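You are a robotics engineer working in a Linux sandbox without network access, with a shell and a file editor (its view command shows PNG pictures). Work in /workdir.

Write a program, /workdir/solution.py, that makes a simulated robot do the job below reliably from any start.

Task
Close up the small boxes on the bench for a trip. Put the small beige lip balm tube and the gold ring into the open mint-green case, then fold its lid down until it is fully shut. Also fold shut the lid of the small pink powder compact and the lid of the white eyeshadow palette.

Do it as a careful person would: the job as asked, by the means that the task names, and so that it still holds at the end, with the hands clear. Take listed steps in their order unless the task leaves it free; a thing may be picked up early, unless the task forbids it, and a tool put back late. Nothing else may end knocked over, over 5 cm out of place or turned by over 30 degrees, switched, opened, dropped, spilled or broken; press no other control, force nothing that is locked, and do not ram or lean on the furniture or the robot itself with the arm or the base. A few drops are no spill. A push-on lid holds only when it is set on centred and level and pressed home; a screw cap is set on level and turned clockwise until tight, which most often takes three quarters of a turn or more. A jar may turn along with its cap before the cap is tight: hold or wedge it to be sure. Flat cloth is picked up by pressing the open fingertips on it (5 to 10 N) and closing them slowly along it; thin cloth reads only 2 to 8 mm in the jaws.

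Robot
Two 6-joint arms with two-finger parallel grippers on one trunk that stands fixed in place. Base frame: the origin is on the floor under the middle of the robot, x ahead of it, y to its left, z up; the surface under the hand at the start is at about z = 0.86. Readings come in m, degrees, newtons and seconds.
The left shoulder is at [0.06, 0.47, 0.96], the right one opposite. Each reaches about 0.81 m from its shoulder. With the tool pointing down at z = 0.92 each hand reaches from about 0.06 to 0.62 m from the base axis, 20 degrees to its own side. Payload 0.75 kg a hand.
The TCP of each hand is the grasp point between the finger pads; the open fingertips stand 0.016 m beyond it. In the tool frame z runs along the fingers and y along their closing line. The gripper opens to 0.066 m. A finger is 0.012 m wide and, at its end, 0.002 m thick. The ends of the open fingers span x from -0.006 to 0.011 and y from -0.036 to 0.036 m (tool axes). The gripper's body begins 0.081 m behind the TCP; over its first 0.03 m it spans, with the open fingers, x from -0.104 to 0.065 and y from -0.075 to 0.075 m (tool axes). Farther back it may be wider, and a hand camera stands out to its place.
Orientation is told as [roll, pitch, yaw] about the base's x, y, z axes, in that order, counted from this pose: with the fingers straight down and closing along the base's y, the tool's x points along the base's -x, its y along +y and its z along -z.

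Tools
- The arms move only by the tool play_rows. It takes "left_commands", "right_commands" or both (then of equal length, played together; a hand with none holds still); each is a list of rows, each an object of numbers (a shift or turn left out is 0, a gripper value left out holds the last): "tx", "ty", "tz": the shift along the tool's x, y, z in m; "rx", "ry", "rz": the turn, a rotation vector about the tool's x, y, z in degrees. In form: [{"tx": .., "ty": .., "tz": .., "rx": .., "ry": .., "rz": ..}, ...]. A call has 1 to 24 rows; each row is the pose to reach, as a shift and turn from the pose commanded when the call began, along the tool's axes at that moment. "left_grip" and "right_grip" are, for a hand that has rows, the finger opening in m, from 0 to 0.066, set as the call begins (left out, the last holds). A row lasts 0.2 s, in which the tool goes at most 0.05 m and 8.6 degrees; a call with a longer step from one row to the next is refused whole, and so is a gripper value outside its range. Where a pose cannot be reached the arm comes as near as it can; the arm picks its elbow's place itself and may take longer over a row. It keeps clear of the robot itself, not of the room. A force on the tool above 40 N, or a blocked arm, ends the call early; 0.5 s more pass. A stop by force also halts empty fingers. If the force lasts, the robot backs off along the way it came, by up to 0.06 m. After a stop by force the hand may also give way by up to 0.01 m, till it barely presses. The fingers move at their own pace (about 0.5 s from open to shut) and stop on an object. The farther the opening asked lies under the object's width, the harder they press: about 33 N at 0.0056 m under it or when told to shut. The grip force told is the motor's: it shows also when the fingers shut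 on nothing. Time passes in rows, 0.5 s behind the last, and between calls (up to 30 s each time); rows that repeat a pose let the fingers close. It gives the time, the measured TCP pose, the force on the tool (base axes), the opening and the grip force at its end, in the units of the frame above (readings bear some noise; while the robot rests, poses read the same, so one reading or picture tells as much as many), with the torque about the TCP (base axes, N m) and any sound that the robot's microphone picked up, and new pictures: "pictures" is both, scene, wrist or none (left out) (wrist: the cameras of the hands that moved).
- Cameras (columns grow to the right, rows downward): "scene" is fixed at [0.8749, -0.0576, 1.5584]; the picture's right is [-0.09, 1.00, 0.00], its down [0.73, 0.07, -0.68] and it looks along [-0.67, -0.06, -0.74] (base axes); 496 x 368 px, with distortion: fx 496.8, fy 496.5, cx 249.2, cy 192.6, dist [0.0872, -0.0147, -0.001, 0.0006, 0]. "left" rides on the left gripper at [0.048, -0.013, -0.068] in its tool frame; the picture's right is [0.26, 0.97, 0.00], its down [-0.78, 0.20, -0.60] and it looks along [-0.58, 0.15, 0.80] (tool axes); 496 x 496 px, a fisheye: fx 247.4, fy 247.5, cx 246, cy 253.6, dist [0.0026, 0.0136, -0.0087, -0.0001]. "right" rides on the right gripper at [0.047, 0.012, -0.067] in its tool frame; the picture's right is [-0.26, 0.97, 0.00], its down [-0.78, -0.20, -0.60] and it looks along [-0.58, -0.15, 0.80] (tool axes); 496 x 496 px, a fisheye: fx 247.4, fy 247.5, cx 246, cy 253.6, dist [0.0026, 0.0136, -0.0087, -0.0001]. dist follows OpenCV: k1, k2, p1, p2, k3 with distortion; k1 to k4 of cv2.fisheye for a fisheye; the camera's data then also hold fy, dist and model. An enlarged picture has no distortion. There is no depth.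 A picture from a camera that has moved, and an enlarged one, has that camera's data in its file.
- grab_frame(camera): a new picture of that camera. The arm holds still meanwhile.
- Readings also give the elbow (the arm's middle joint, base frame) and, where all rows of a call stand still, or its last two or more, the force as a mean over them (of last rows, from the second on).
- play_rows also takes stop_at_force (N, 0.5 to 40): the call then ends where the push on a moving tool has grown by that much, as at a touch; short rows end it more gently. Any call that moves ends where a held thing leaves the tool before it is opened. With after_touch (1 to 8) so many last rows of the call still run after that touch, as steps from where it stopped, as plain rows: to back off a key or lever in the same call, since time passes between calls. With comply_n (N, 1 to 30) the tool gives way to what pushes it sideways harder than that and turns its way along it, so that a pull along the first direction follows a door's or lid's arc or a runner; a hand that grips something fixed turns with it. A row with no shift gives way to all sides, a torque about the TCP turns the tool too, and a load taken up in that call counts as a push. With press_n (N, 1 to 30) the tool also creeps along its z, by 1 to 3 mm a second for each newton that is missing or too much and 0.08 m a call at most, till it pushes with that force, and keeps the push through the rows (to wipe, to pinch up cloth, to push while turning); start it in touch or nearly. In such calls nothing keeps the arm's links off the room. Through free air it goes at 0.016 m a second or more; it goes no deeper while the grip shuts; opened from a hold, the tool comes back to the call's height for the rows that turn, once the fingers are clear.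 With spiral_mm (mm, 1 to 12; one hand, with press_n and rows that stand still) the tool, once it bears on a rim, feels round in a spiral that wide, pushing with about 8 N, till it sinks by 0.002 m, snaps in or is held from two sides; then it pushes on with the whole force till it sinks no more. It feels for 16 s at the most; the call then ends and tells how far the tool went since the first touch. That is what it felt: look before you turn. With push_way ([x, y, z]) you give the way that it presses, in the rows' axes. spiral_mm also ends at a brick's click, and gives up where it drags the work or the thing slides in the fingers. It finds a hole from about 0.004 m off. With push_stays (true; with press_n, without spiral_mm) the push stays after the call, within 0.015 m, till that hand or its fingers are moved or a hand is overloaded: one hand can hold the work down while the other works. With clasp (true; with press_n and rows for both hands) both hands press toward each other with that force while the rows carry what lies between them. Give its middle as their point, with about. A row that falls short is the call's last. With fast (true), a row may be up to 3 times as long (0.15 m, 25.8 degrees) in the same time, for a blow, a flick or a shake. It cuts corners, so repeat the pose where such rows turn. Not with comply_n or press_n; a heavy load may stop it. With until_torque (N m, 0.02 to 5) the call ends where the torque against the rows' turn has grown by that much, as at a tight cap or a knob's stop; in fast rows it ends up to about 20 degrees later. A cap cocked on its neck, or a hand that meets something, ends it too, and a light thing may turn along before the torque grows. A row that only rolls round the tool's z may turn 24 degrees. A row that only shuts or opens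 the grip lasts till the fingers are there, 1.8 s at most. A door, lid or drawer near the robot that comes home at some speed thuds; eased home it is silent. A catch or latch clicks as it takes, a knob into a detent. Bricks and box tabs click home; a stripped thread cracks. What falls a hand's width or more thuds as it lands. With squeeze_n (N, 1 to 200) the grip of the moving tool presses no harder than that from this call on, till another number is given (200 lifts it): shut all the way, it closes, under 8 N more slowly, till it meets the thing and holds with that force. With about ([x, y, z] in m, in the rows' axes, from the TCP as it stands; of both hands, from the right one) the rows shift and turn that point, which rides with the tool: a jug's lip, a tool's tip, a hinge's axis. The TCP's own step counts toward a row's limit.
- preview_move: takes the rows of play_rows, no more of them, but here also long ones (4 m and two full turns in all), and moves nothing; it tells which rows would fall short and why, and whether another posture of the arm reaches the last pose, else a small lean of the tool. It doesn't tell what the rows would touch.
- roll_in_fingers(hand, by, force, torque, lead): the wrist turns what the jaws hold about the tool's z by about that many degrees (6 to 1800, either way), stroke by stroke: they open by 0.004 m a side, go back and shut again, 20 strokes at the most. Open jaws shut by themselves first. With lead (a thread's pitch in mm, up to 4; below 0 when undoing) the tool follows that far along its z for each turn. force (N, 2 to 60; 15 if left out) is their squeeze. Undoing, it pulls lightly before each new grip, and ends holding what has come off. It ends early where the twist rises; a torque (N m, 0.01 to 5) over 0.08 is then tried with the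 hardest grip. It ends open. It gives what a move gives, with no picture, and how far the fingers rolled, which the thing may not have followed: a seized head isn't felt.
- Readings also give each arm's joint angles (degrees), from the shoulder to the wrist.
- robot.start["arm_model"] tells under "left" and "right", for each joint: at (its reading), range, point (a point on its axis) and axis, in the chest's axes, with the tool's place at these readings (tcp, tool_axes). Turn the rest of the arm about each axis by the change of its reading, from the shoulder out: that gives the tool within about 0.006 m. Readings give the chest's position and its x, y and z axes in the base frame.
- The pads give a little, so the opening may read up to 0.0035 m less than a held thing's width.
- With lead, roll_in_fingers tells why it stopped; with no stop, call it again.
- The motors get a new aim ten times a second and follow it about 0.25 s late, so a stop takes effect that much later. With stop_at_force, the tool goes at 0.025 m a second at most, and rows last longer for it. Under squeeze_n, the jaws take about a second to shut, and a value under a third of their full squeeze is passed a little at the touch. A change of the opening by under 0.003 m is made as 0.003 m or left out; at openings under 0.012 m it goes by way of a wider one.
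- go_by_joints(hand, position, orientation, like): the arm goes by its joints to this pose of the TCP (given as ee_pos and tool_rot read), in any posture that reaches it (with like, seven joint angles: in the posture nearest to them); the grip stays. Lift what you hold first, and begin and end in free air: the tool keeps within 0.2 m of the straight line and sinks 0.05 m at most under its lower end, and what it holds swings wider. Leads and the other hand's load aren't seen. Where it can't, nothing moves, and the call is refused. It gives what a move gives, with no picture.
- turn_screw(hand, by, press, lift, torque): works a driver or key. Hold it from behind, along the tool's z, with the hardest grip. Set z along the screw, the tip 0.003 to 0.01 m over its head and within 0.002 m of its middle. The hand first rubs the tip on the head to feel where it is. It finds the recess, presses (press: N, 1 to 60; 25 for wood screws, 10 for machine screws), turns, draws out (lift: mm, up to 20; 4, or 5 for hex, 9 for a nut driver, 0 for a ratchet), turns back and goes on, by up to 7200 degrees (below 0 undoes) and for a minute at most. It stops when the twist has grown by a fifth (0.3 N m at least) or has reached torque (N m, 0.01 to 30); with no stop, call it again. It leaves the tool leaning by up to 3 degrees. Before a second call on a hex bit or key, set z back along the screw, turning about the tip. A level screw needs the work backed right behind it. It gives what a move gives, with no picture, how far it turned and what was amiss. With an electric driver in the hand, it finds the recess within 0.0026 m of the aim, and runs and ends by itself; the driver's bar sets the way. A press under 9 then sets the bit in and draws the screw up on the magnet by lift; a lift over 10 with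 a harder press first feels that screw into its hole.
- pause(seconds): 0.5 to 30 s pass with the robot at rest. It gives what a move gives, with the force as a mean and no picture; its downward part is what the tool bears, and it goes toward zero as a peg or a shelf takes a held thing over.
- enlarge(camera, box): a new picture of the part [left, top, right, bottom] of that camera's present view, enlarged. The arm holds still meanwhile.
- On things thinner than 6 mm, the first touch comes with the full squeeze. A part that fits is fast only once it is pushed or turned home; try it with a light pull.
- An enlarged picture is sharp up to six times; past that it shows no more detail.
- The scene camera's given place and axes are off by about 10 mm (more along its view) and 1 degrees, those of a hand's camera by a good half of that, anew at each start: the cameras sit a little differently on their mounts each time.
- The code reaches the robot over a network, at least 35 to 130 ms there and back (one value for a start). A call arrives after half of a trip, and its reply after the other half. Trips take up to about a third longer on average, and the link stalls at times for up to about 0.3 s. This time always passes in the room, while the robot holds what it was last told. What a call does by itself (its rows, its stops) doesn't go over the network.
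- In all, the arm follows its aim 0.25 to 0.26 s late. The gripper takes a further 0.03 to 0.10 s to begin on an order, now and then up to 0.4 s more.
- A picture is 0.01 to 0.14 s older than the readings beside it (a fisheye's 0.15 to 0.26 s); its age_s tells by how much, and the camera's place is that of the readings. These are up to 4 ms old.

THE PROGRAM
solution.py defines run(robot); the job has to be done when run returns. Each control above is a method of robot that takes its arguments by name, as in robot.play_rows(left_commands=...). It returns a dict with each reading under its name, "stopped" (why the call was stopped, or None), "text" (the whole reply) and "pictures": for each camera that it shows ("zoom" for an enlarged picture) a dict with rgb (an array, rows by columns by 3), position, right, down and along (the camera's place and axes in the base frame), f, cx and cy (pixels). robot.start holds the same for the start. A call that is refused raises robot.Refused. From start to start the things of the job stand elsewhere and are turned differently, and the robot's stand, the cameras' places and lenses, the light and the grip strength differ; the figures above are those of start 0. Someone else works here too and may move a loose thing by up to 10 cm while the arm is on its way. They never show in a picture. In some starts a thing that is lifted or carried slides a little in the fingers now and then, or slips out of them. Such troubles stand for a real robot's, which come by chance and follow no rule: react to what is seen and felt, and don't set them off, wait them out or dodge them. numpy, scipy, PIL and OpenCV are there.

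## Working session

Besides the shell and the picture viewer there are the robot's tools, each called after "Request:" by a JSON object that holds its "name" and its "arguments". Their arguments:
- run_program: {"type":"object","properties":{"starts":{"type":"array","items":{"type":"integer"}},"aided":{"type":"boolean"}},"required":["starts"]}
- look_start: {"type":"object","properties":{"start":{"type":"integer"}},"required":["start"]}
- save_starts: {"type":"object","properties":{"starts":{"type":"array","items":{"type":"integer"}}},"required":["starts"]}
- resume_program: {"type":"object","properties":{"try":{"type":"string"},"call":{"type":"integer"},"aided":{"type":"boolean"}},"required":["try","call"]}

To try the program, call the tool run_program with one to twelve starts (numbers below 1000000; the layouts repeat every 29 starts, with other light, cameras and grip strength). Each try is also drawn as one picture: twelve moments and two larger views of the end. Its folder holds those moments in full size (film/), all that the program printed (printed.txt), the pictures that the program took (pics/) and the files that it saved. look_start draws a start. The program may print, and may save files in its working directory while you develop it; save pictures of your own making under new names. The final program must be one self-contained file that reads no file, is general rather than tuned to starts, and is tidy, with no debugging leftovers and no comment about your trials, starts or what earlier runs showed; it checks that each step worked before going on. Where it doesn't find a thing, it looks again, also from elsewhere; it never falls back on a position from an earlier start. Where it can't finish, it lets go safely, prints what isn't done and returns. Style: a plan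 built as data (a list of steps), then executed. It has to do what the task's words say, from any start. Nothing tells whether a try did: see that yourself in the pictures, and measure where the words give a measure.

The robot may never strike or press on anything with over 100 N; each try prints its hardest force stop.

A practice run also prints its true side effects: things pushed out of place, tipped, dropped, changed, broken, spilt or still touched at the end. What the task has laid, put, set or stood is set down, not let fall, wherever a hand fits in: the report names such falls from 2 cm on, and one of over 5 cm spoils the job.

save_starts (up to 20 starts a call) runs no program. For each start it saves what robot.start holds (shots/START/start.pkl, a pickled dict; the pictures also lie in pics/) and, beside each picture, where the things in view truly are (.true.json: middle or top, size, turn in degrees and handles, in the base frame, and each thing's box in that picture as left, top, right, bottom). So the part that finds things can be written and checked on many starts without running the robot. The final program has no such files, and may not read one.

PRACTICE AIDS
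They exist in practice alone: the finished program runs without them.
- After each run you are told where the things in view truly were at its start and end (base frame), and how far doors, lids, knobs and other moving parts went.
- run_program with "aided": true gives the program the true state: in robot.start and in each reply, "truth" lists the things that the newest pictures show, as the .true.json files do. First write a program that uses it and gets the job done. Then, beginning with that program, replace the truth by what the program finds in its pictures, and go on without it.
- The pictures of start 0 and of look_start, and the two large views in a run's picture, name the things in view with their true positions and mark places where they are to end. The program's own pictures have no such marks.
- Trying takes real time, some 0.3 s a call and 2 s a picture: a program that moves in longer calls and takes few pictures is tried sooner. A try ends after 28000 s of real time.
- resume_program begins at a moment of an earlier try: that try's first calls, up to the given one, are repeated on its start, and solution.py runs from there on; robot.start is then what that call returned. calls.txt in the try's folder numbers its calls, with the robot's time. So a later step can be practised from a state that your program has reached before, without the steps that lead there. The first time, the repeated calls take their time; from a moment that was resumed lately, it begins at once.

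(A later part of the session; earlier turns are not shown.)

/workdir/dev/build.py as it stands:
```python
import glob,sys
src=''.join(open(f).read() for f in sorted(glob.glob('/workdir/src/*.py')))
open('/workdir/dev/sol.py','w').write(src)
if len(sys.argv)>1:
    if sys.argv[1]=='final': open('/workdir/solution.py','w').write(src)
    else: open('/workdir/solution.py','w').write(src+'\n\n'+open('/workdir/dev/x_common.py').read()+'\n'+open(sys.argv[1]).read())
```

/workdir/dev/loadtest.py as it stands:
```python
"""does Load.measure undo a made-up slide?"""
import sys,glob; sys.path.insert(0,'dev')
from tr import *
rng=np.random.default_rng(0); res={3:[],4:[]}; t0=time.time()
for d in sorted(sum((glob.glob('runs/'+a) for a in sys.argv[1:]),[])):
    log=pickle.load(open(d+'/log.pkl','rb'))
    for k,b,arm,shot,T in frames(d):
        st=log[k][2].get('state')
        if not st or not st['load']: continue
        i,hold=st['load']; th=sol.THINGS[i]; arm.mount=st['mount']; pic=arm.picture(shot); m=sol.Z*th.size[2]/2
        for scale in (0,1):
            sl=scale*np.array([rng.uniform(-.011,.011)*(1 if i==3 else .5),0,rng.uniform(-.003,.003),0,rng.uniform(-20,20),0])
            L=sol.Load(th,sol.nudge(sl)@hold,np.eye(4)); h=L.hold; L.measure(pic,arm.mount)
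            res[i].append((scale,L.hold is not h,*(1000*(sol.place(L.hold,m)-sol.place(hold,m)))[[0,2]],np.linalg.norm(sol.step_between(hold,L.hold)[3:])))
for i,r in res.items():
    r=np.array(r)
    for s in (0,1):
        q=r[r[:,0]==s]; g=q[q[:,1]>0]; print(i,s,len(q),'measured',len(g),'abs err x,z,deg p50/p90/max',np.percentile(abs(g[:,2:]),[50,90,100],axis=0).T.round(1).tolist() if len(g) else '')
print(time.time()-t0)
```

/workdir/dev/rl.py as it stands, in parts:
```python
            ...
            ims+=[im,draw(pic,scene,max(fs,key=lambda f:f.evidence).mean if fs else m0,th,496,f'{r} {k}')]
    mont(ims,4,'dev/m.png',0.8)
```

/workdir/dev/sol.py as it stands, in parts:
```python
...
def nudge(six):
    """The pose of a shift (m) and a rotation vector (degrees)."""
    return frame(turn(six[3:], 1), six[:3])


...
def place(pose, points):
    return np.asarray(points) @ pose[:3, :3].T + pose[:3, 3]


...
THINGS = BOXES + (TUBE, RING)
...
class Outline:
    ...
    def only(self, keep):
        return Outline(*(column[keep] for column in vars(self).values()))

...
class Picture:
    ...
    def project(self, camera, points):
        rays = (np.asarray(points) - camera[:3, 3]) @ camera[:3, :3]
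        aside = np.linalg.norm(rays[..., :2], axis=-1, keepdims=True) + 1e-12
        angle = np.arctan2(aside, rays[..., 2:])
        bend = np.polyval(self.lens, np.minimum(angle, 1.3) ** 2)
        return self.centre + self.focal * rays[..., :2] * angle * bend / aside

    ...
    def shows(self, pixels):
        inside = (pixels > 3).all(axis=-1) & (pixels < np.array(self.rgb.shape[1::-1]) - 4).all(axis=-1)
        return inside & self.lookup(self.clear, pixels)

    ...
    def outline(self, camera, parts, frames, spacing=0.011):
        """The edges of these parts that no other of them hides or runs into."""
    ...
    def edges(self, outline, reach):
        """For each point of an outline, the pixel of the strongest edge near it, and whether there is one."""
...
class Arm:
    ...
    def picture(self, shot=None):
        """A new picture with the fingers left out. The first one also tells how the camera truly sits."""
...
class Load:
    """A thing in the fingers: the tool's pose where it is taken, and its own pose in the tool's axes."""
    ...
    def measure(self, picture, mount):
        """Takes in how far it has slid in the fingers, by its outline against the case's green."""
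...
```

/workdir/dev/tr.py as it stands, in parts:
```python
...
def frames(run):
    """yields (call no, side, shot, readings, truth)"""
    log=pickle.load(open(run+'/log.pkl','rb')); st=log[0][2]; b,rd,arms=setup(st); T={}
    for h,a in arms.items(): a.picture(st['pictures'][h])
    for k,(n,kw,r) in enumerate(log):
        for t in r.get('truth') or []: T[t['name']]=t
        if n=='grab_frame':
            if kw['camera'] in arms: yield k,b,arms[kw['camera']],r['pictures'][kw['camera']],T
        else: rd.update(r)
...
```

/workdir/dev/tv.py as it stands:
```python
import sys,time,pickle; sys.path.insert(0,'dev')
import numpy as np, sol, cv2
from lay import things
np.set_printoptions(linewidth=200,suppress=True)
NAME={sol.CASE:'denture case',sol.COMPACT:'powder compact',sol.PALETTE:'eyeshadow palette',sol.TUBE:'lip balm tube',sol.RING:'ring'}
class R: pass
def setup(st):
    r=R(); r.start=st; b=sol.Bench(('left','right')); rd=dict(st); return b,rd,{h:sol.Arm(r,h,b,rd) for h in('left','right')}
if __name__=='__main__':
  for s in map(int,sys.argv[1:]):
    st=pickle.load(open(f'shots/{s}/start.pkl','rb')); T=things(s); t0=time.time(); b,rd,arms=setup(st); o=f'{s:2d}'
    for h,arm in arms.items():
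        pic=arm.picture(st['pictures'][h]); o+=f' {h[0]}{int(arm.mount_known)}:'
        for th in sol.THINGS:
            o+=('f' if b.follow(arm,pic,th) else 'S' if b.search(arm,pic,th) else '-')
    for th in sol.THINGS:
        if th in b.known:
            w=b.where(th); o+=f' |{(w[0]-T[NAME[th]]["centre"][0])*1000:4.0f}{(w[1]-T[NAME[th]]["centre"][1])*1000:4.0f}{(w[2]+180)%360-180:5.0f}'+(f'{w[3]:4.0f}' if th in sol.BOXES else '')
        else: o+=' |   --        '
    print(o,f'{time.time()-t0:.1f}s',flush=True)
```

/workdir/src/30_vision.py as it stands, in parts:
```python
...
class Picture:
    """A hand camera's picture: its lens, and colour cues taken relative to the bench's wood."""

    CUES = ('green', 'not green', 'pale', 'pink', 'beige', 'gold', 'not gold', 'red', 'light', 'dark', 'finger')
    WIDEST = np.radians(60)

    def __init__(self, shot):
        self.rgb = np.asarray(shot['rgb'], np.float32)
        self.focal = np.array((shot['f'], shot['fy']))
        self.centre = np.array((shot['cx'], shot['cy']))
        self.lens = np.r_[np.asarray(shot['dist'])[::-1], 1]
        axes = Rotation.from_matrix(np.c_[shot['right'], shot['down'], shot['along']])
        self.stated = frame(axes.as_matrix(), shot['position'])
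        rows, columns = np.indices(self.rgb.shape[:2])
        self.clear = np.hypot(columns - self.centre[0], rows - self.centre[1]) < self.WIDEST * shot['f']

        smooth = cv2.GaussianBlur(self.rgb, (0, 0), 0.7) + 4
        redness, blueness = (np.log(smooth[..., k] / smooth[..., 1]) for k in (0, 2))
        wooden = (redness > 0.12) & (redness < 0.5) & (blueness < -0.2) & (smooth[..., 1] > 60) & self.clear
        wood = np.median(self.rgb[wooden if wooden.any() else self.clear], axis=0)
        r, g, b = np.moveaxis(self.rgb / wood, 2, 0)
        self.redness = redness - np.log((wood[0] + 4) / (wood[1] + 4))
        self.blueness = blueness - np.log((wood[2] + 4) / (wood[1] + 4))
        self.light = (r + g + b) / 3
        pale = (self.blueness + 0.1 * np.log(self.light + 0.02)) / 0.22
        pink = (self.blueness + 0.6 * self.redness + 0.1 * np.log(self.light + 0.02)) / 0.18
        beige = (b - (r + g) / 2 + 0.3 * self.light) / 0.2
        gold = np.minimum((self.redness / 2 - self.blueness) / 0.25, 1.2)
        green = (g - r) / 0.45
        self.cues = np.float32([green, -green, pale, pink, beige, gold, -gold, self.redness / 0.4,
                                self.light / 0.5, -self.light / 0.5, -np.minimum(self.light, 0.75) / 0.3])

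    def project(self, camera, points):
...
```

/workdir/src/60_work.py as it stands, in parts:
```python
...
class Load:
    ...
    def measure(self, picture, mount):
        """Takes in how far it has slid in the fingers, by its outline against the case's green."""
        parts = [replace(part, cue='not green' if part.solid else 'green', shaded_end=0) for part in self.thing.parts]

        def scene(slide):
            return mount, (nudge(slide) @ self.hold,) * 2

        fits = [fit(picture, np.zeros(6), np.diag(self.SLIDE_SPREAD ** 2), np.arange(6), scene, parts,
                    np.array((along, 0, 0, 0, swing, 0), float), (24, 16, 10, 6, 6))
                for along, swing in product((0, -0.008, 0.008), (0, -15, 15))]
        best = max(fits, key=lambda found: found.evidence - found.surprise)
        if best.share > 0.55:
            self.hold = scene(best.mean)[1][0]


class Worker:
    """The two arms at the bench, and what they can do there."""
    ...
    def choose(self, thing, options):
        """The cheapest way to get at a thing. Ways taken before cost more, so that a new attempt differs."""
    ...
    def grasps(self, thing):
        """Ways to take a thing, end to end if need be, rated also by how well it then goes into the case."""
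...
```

```bash
cd /workdir; cat dev/tr.py; cat > dev/loadview.py <<'E'
import sys,glob; sys.path.insert(0,'dev')
from tr import *
import cv2
tiles=[]; want=int(sys.argv[1])
for d in sorted(sum((glob.glob('runs/'+a) for a in sys.argv[2:]),[])):
    log=pickle.load(open(d+'/log.pkl','rb'))
    for k,b,arm,shot,T in frames(d):
        st=log[k][2].get('state')
        if not st or not st['load'] or st['load'][0]!=want: continue
        i,hold=st['load']; th=sol.THINGS[i]; arm.mount=st['mount']; pic=arm.picture(shot)
        L=sol.Load(th,hold,np.eye(4)); got=[]
        of=sol.fit
        def f(*a,**k): r=of(*a,**k); got.append(r); return r
        sol.fit=f; L.measure(pic,arm.mount); sol.fit=of
        best=max(got,key=lambda found: found.evidence - found.surprise)
        im=cv2.resize(np.uint8(pic.rgb),None,fx=1,fy=1)
        for H,c in ((hold,(255,0,0)),(sol.nudge(best.mean)@hold,(0,0,255))):
            o=pic.outline(arm.mount,th.parts,(H,H))
            for p in o.pixels[pic.shows(o.pixels)]: cv2.circle(im,tuple(np.int32(np.rint(p))),1,c,-1)
        c=pic.project(arm.mount,sol.place(hold,sol.Z*th.size[2]/2)).astype(int)
        t=np.pad(im,((150,150),(150,150),(0,0)))[c[1]+30:c[1]+270,c[0]+30:c[0]+270].copy()
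        cv2.putText(t,f'{best.share:.2f} {best.seen.sum()}',(4,16),0,.55,(255,255,0),2); tiles.append(t)
while len(tiles)%6: tiles.append(tiles[0]*0)
cv2.imwrite('dev/m.png',np.vstack([np.hstack(tiles[i:i+6]) for i in range(0,min(len(tiles),24),6)])[...,::-1])
E
python3 dev/loadview.py 3 '01[89]*' '02[012]*'
```

```text
"""offline: fresh search of every thing in every logged picture"""
import os,sys,time,pickle,glob,copy; sys.path.insert(0,'dev')
import numpy as np, sol, cv2
from tv import NAME,setup
np.set_printoptions(linewidth=200,suppress=True)
HD={sol.CASE:90,sol.COMPACT:90,sol.PALETTE:90,sol.TUBE:0,sol.RING:270}
LID={sol.CASE:'denture case lid',sol.COMPACT:'pink powder compact lid',sol.PALETTE:'white eyeshadow palette lid'}
def wrap(a,p=360): return (a+p/2)%p-p/2
def frames(run):
    """yields (call no, side, shot, readings, truth)"""
    log=pickle.load(open(run+'/log.pkl','rb')); st=log[0][2]; b,rd,arms=setup(st); T={}
    for h,a in arms.items(): a.picture(st['pictures'][h])
    for k,(n,kw,r) in enumerate(log):
        for t in r.get('truth') or []: T[t['name']]=t
        if n=='grab_frame':
            if kw['camera'] in arms: yield k,b,arms[kw['camera']],r['pictures'][kw['camera']],T
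        else: rd.update(r)
def true_where(T,th):
    t=T[NAME[th]]; return np.array([*t['centre'][:2],t['yaw']+HD[th],T[LID[th]]['now'] if th in LID else 0])
def visible(b,arm,pic,th):
    cam,fr=b._view(arm,th)(b.mean); return pic.shows(pic.outline(cam,th.parts,fr).pixels).mean()
def reset(b): b.__init__(('left','right'))
if __name__=='__main__':
  tot={}
  for run in sys.argv[1:]:
    o=run[-10:]; t0=time.time()
    for k,b,arm,shot,T in frames(run):
        reset(b); pic=arm.picture(shot); o+=f' {k}:'
        for th in [sol.THINGS[int(c)] for c in os.environ.get("TH","01234")]:
            w=true_where(T,th); keep=b.mean.copy(); b.mean[b.slot[th]]=w; vis=visible(b,arm,pic,th); b.mean=keep
            m,c,kn=b.mean.copy(),b.cov.copy(),set(b.known)
            if b.locate(arm,pic,th,True):
                e=b.where(th)-w; good=np.linalg.norm(e[:2])<0.045 and abs(wrap(e[2],180 if th is sol.TUBE else 360))<(25 if th is sol.RING else 12) and (th not in LID or abs(e[3])<10)
                ch='+' if good else 'X'
                if not good: b.mean,b.cov,b.known=m,c,kn; print('  wrong',run,k,th.name,e.round(3))
            else: ch='m' if vis>0.9 else '.'
            o+=ch; tot[th.name,ch]=tot.get((th.name,ch),0)+1
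    print(o,f'{time.time()-t0:.0f}s',flush=True)
  print({th.name[:8]:''.join(f'{c}{tot.get((th.name,c),0)} ' for c in '+mX') for th in sol.THINGS})
```

View /workdir/dev/m.png

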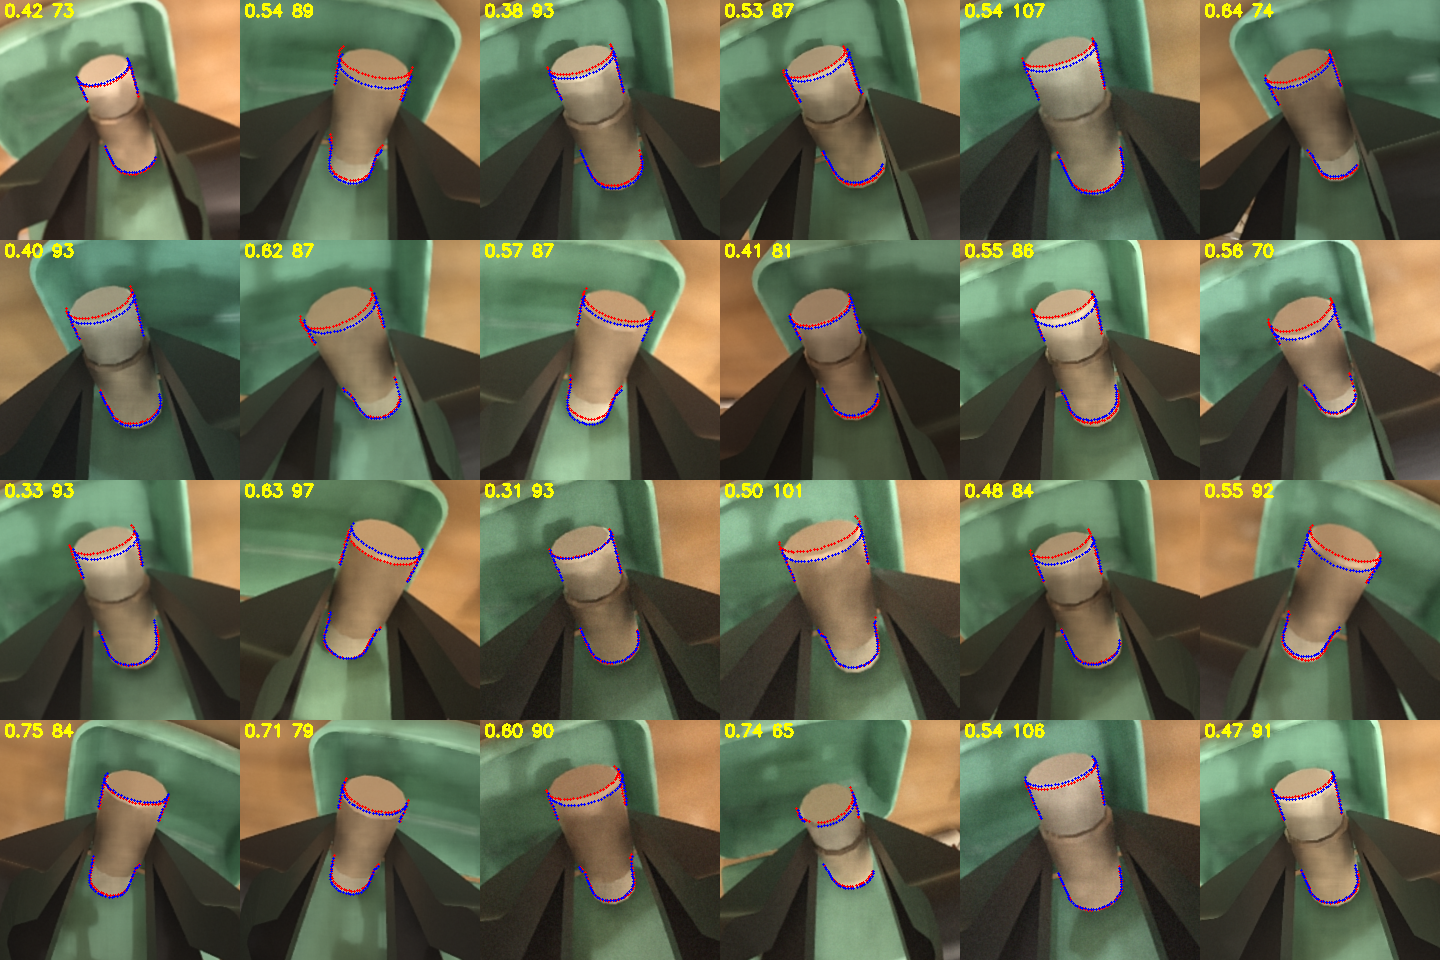

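```bash
cd /workdir; python3 - <<'E'
s=open('dev/loadview.py').read()
s=s.replace("""        for H,c in ((hold,(255,0,0)),(sol.nudge(best.mean)@hold,(0,0,255))):
            o=pic.outline(arm.mount,th.parts,(H,H))
            for p in o.pixels[pic.shows(o.pixels)]: cv2.circle(im,tuple(np.int32(np.rint(p))),1,c,-1)
""","""        parts=[sol.replace(p,cue='not green' if p.solid else 'green',shaded_end=0) for p in th.parts]; H=sol.nudge(best.mean)@hold
        o=pic.outline(arm.mount,parts,(H,H)); o=o.only(pic.shows(o.pixels)); fd,us=pic.edges(o,6)
        for p,q,u in zip(o.pixels,fd,us): cv2.circle(im,tuple(np.int32(np.rint(p))),1,(0,0,255) if u and np.linalg.norm(p-q)<3 else (255,255,0) if u else (255,0,0),-1)
""").replace('min(len(tiles),24)','min(len(tiles),12)')
open('dev/loadview.py','w').write(s)
E
python3 dev/loadview.py 3 '01[89]*' '02[012]*'
```

```text
(no output)
```

View /workdir/dev/m.png

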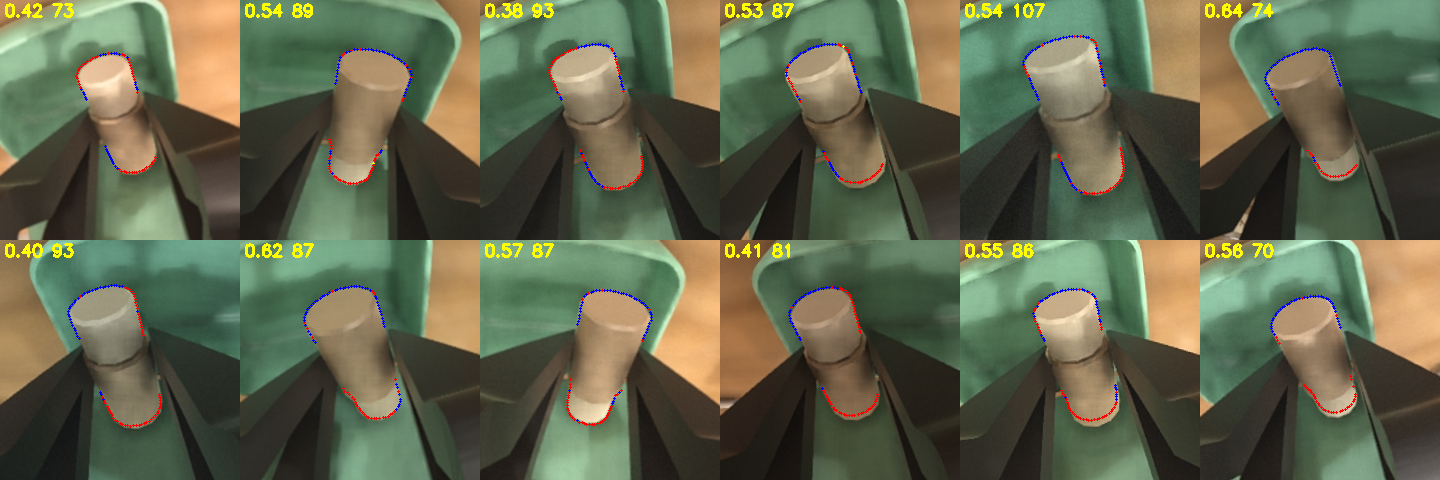

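```bash
cd /workdir; python3 - <<'E'
import re
p='src/30_vision.py'; s=open(p).read()
s=s.replace("CUES = ('green', 'not green', 'pale', 'pink', 'beige', 'gold', 'not gold', 'red', 'light', 'dark', 'finger')","CUES = ('green', 'pale', 'pink', 'beige', 'gold', 'not gold', 'red', 'not red', 'light', 'dark', 'finger')")
s=s.replace("""        green = (g - r) / 0.45
        self.cues = np.float32([green, -green, pale, pink, beige, gold, -gold, self.redness / 0.4,
                                self.light / 0.5, -self.light / 0.5, -np.minimum(self.light, 0.75) / 0.3])
""","""        green, red, light = (g - r) / 0.45, self.redness / 0.4, self.light / 0.5
        self.cues = np.float32([green, pale, pink, beige, gold, -gold, red, -red, light, -light,
                                -np.minimum(self.light, 0.75) / 0.3])
""")
open(p,'w').write(s)
for p in ('src/60_work.py','dev/loadview.py'):
    s=open(p).read(); s=s.replace("cue='not green' if part.solid else 'green'","cue='red' if part.solid else 'not red'").replace("cue='not green' if p.solid else 'green'","cue='red' if p.solid else 'not red'"); open(p,'w').write(s)
E
python3 dev/build.py; export OMP_NUM_THREADS=1 OPENBLAS_NUM_THREADS=1; python3 dev/loadtest.py '01[89]*' '02[012]*'; python3 dev/loadview.py 3 '01[89]*' '02[012]*'; cp dev/m.png dev/m3.png;  python3 dev/loadview.py 4 '01[89]*' '02[012]*'; python3 -c "
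import cv2,numpy as np
cv2.imwrite('dev/m.png',np.vstack([cv2.imread('dev/m3.png'),cv2.imread('dev/m.png')]))"
```

```text
3 0 26 measured 26 abs err x,z,deg p50/p90/max [[1.0, 1.6, 1.8], [1.9, 2.3, 2.4], [0.7, 1.3, 1.8]]
3 1 26 measured 26 abs err x,z,deg p50/p90/max [[0.9, 1.7, 1.8], [1.9, 2.2, 2.5], [0.7, 1.4, 1.8]]
4 0 26 measured 25 abs err x,z,deg p50/p90/max [[0.8, 3.0, 4.4], [0.7, 2.0, 2.8], [1.8, 5.0, 7.4]]
4 1 26 measured 26 abs err x,z,deg p50/p90/max [[1.4, 3.0, 4.6], [1.5, 3.2, 4.6], [3.9, 7.3, 19.1]]
12.357441663742065
```

View /workdir/dev/m.png

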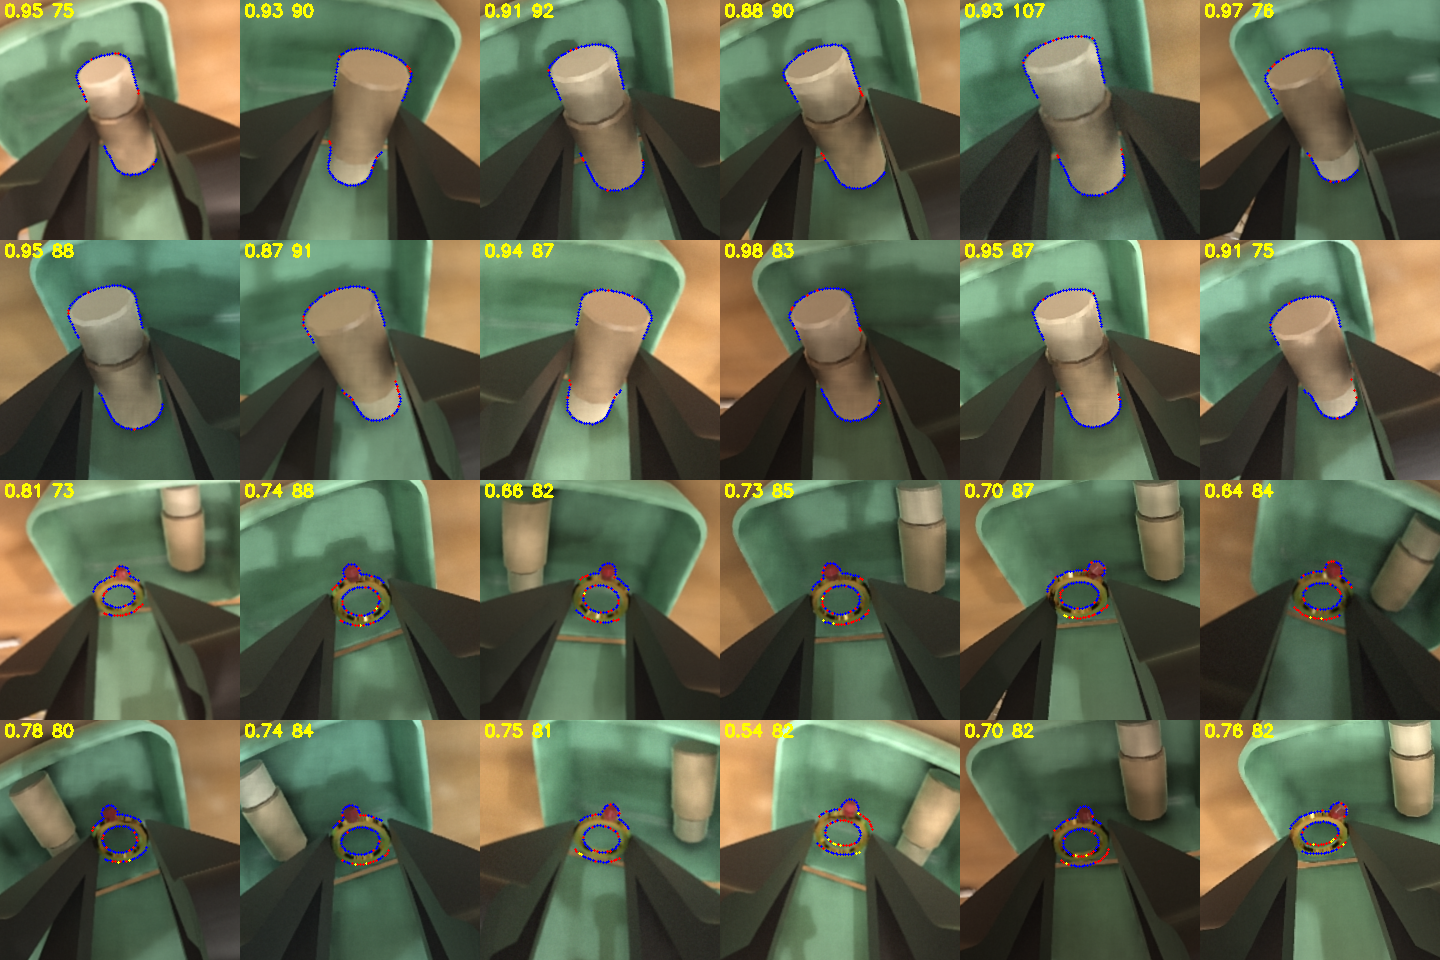

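```bash
cd /workdir; sed -i 's/if best.share > 0.55:/if best.share > 0.75:/' src/60_work.py; python3 dev/build.py dev/x0.py; cat dev/sm.py; python3 - <<'E'
import sys,time,pickle,glob; sys.path.insert(0,'dev')
from tr import *
d=sorted(glob.glob('runs/022*'))[0]
log=pickle.load(open(d+'/log.pkl','rb'))
class R: start=log[0][2]
w=sol.Worker(R)
st=[r['state'] for n,k,r in log if 'state' in r][4]
w.bench.mean=st['mean']; w.bench.cov=st['cov']; w.bench.known={sol.THINGS[i] for i in st['known']}
for th in (sol.TUBE,sol.RING):
    t=time.process_time(); c=w.choose(th,w.grasps(th)); print(th.name,c.arm.side,c.how,c.cost,time.process_time()-t)
E
```

```text
"""summary of runs: sm.py 'RUN*'"""
import sys,glob,re
for d in sorted(glob.glob('runs/'+sys.argv[1])):
    L=open(d+'/notes.txt').read().split('\n'); o=[]
    for l in L:
        if 'TROUBLE' in l or ' NO ' in l or ('*' in l and 'heard: click' not in l): o.append(l[:90])
    clicks=[re.search(r'press (\d+)',l).group(1) for l in L if 'CLICK' in l]
    nclick=sum('heard: click' in l for l in L)
    holds=[l.split()[-1][2:] for l in L if ' hold ' in l]
    downs=[re.search(r'\[([^\]]*)\] open',l.split('off',1)[1]).group(1).split()[2] for l in L if ' down ' in l]
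    low=[l.split('|')[0][:40] for l in L if ' look ' in l and ' ok ' in l and float(l.split(' ok ')[1][:4])<0.6]
    print(d[5:],'clicks',nclick,','.join(clicks),'holds',','.join(holds),'dz',','.join(downs),low or '')
    for l in o: print('     ',l)
    import numpy as np
    for l in L:
        m=re.search(r'truth: (.*?) \[(.*?)\] -> \[(.*?)\]',l)
        if m:
            a,b=(np.array(m.group(k).split(),float) for k in (2,3))
            if (np.linalg.norm(a-b)>0.012 and abs(a[2]-b[2])<0.002 and (a[2]<0.872 or 'case' in l)) or a[2]-b[2]>0.03: print('      MOVE',l[:100])
lip balm tube right (np.int64(180), 12) 2.1537042428599373 0.43219430000000003
gold ring right (np.int64(-140), 18) 1.8510103018273087 0.8241673389999999
```

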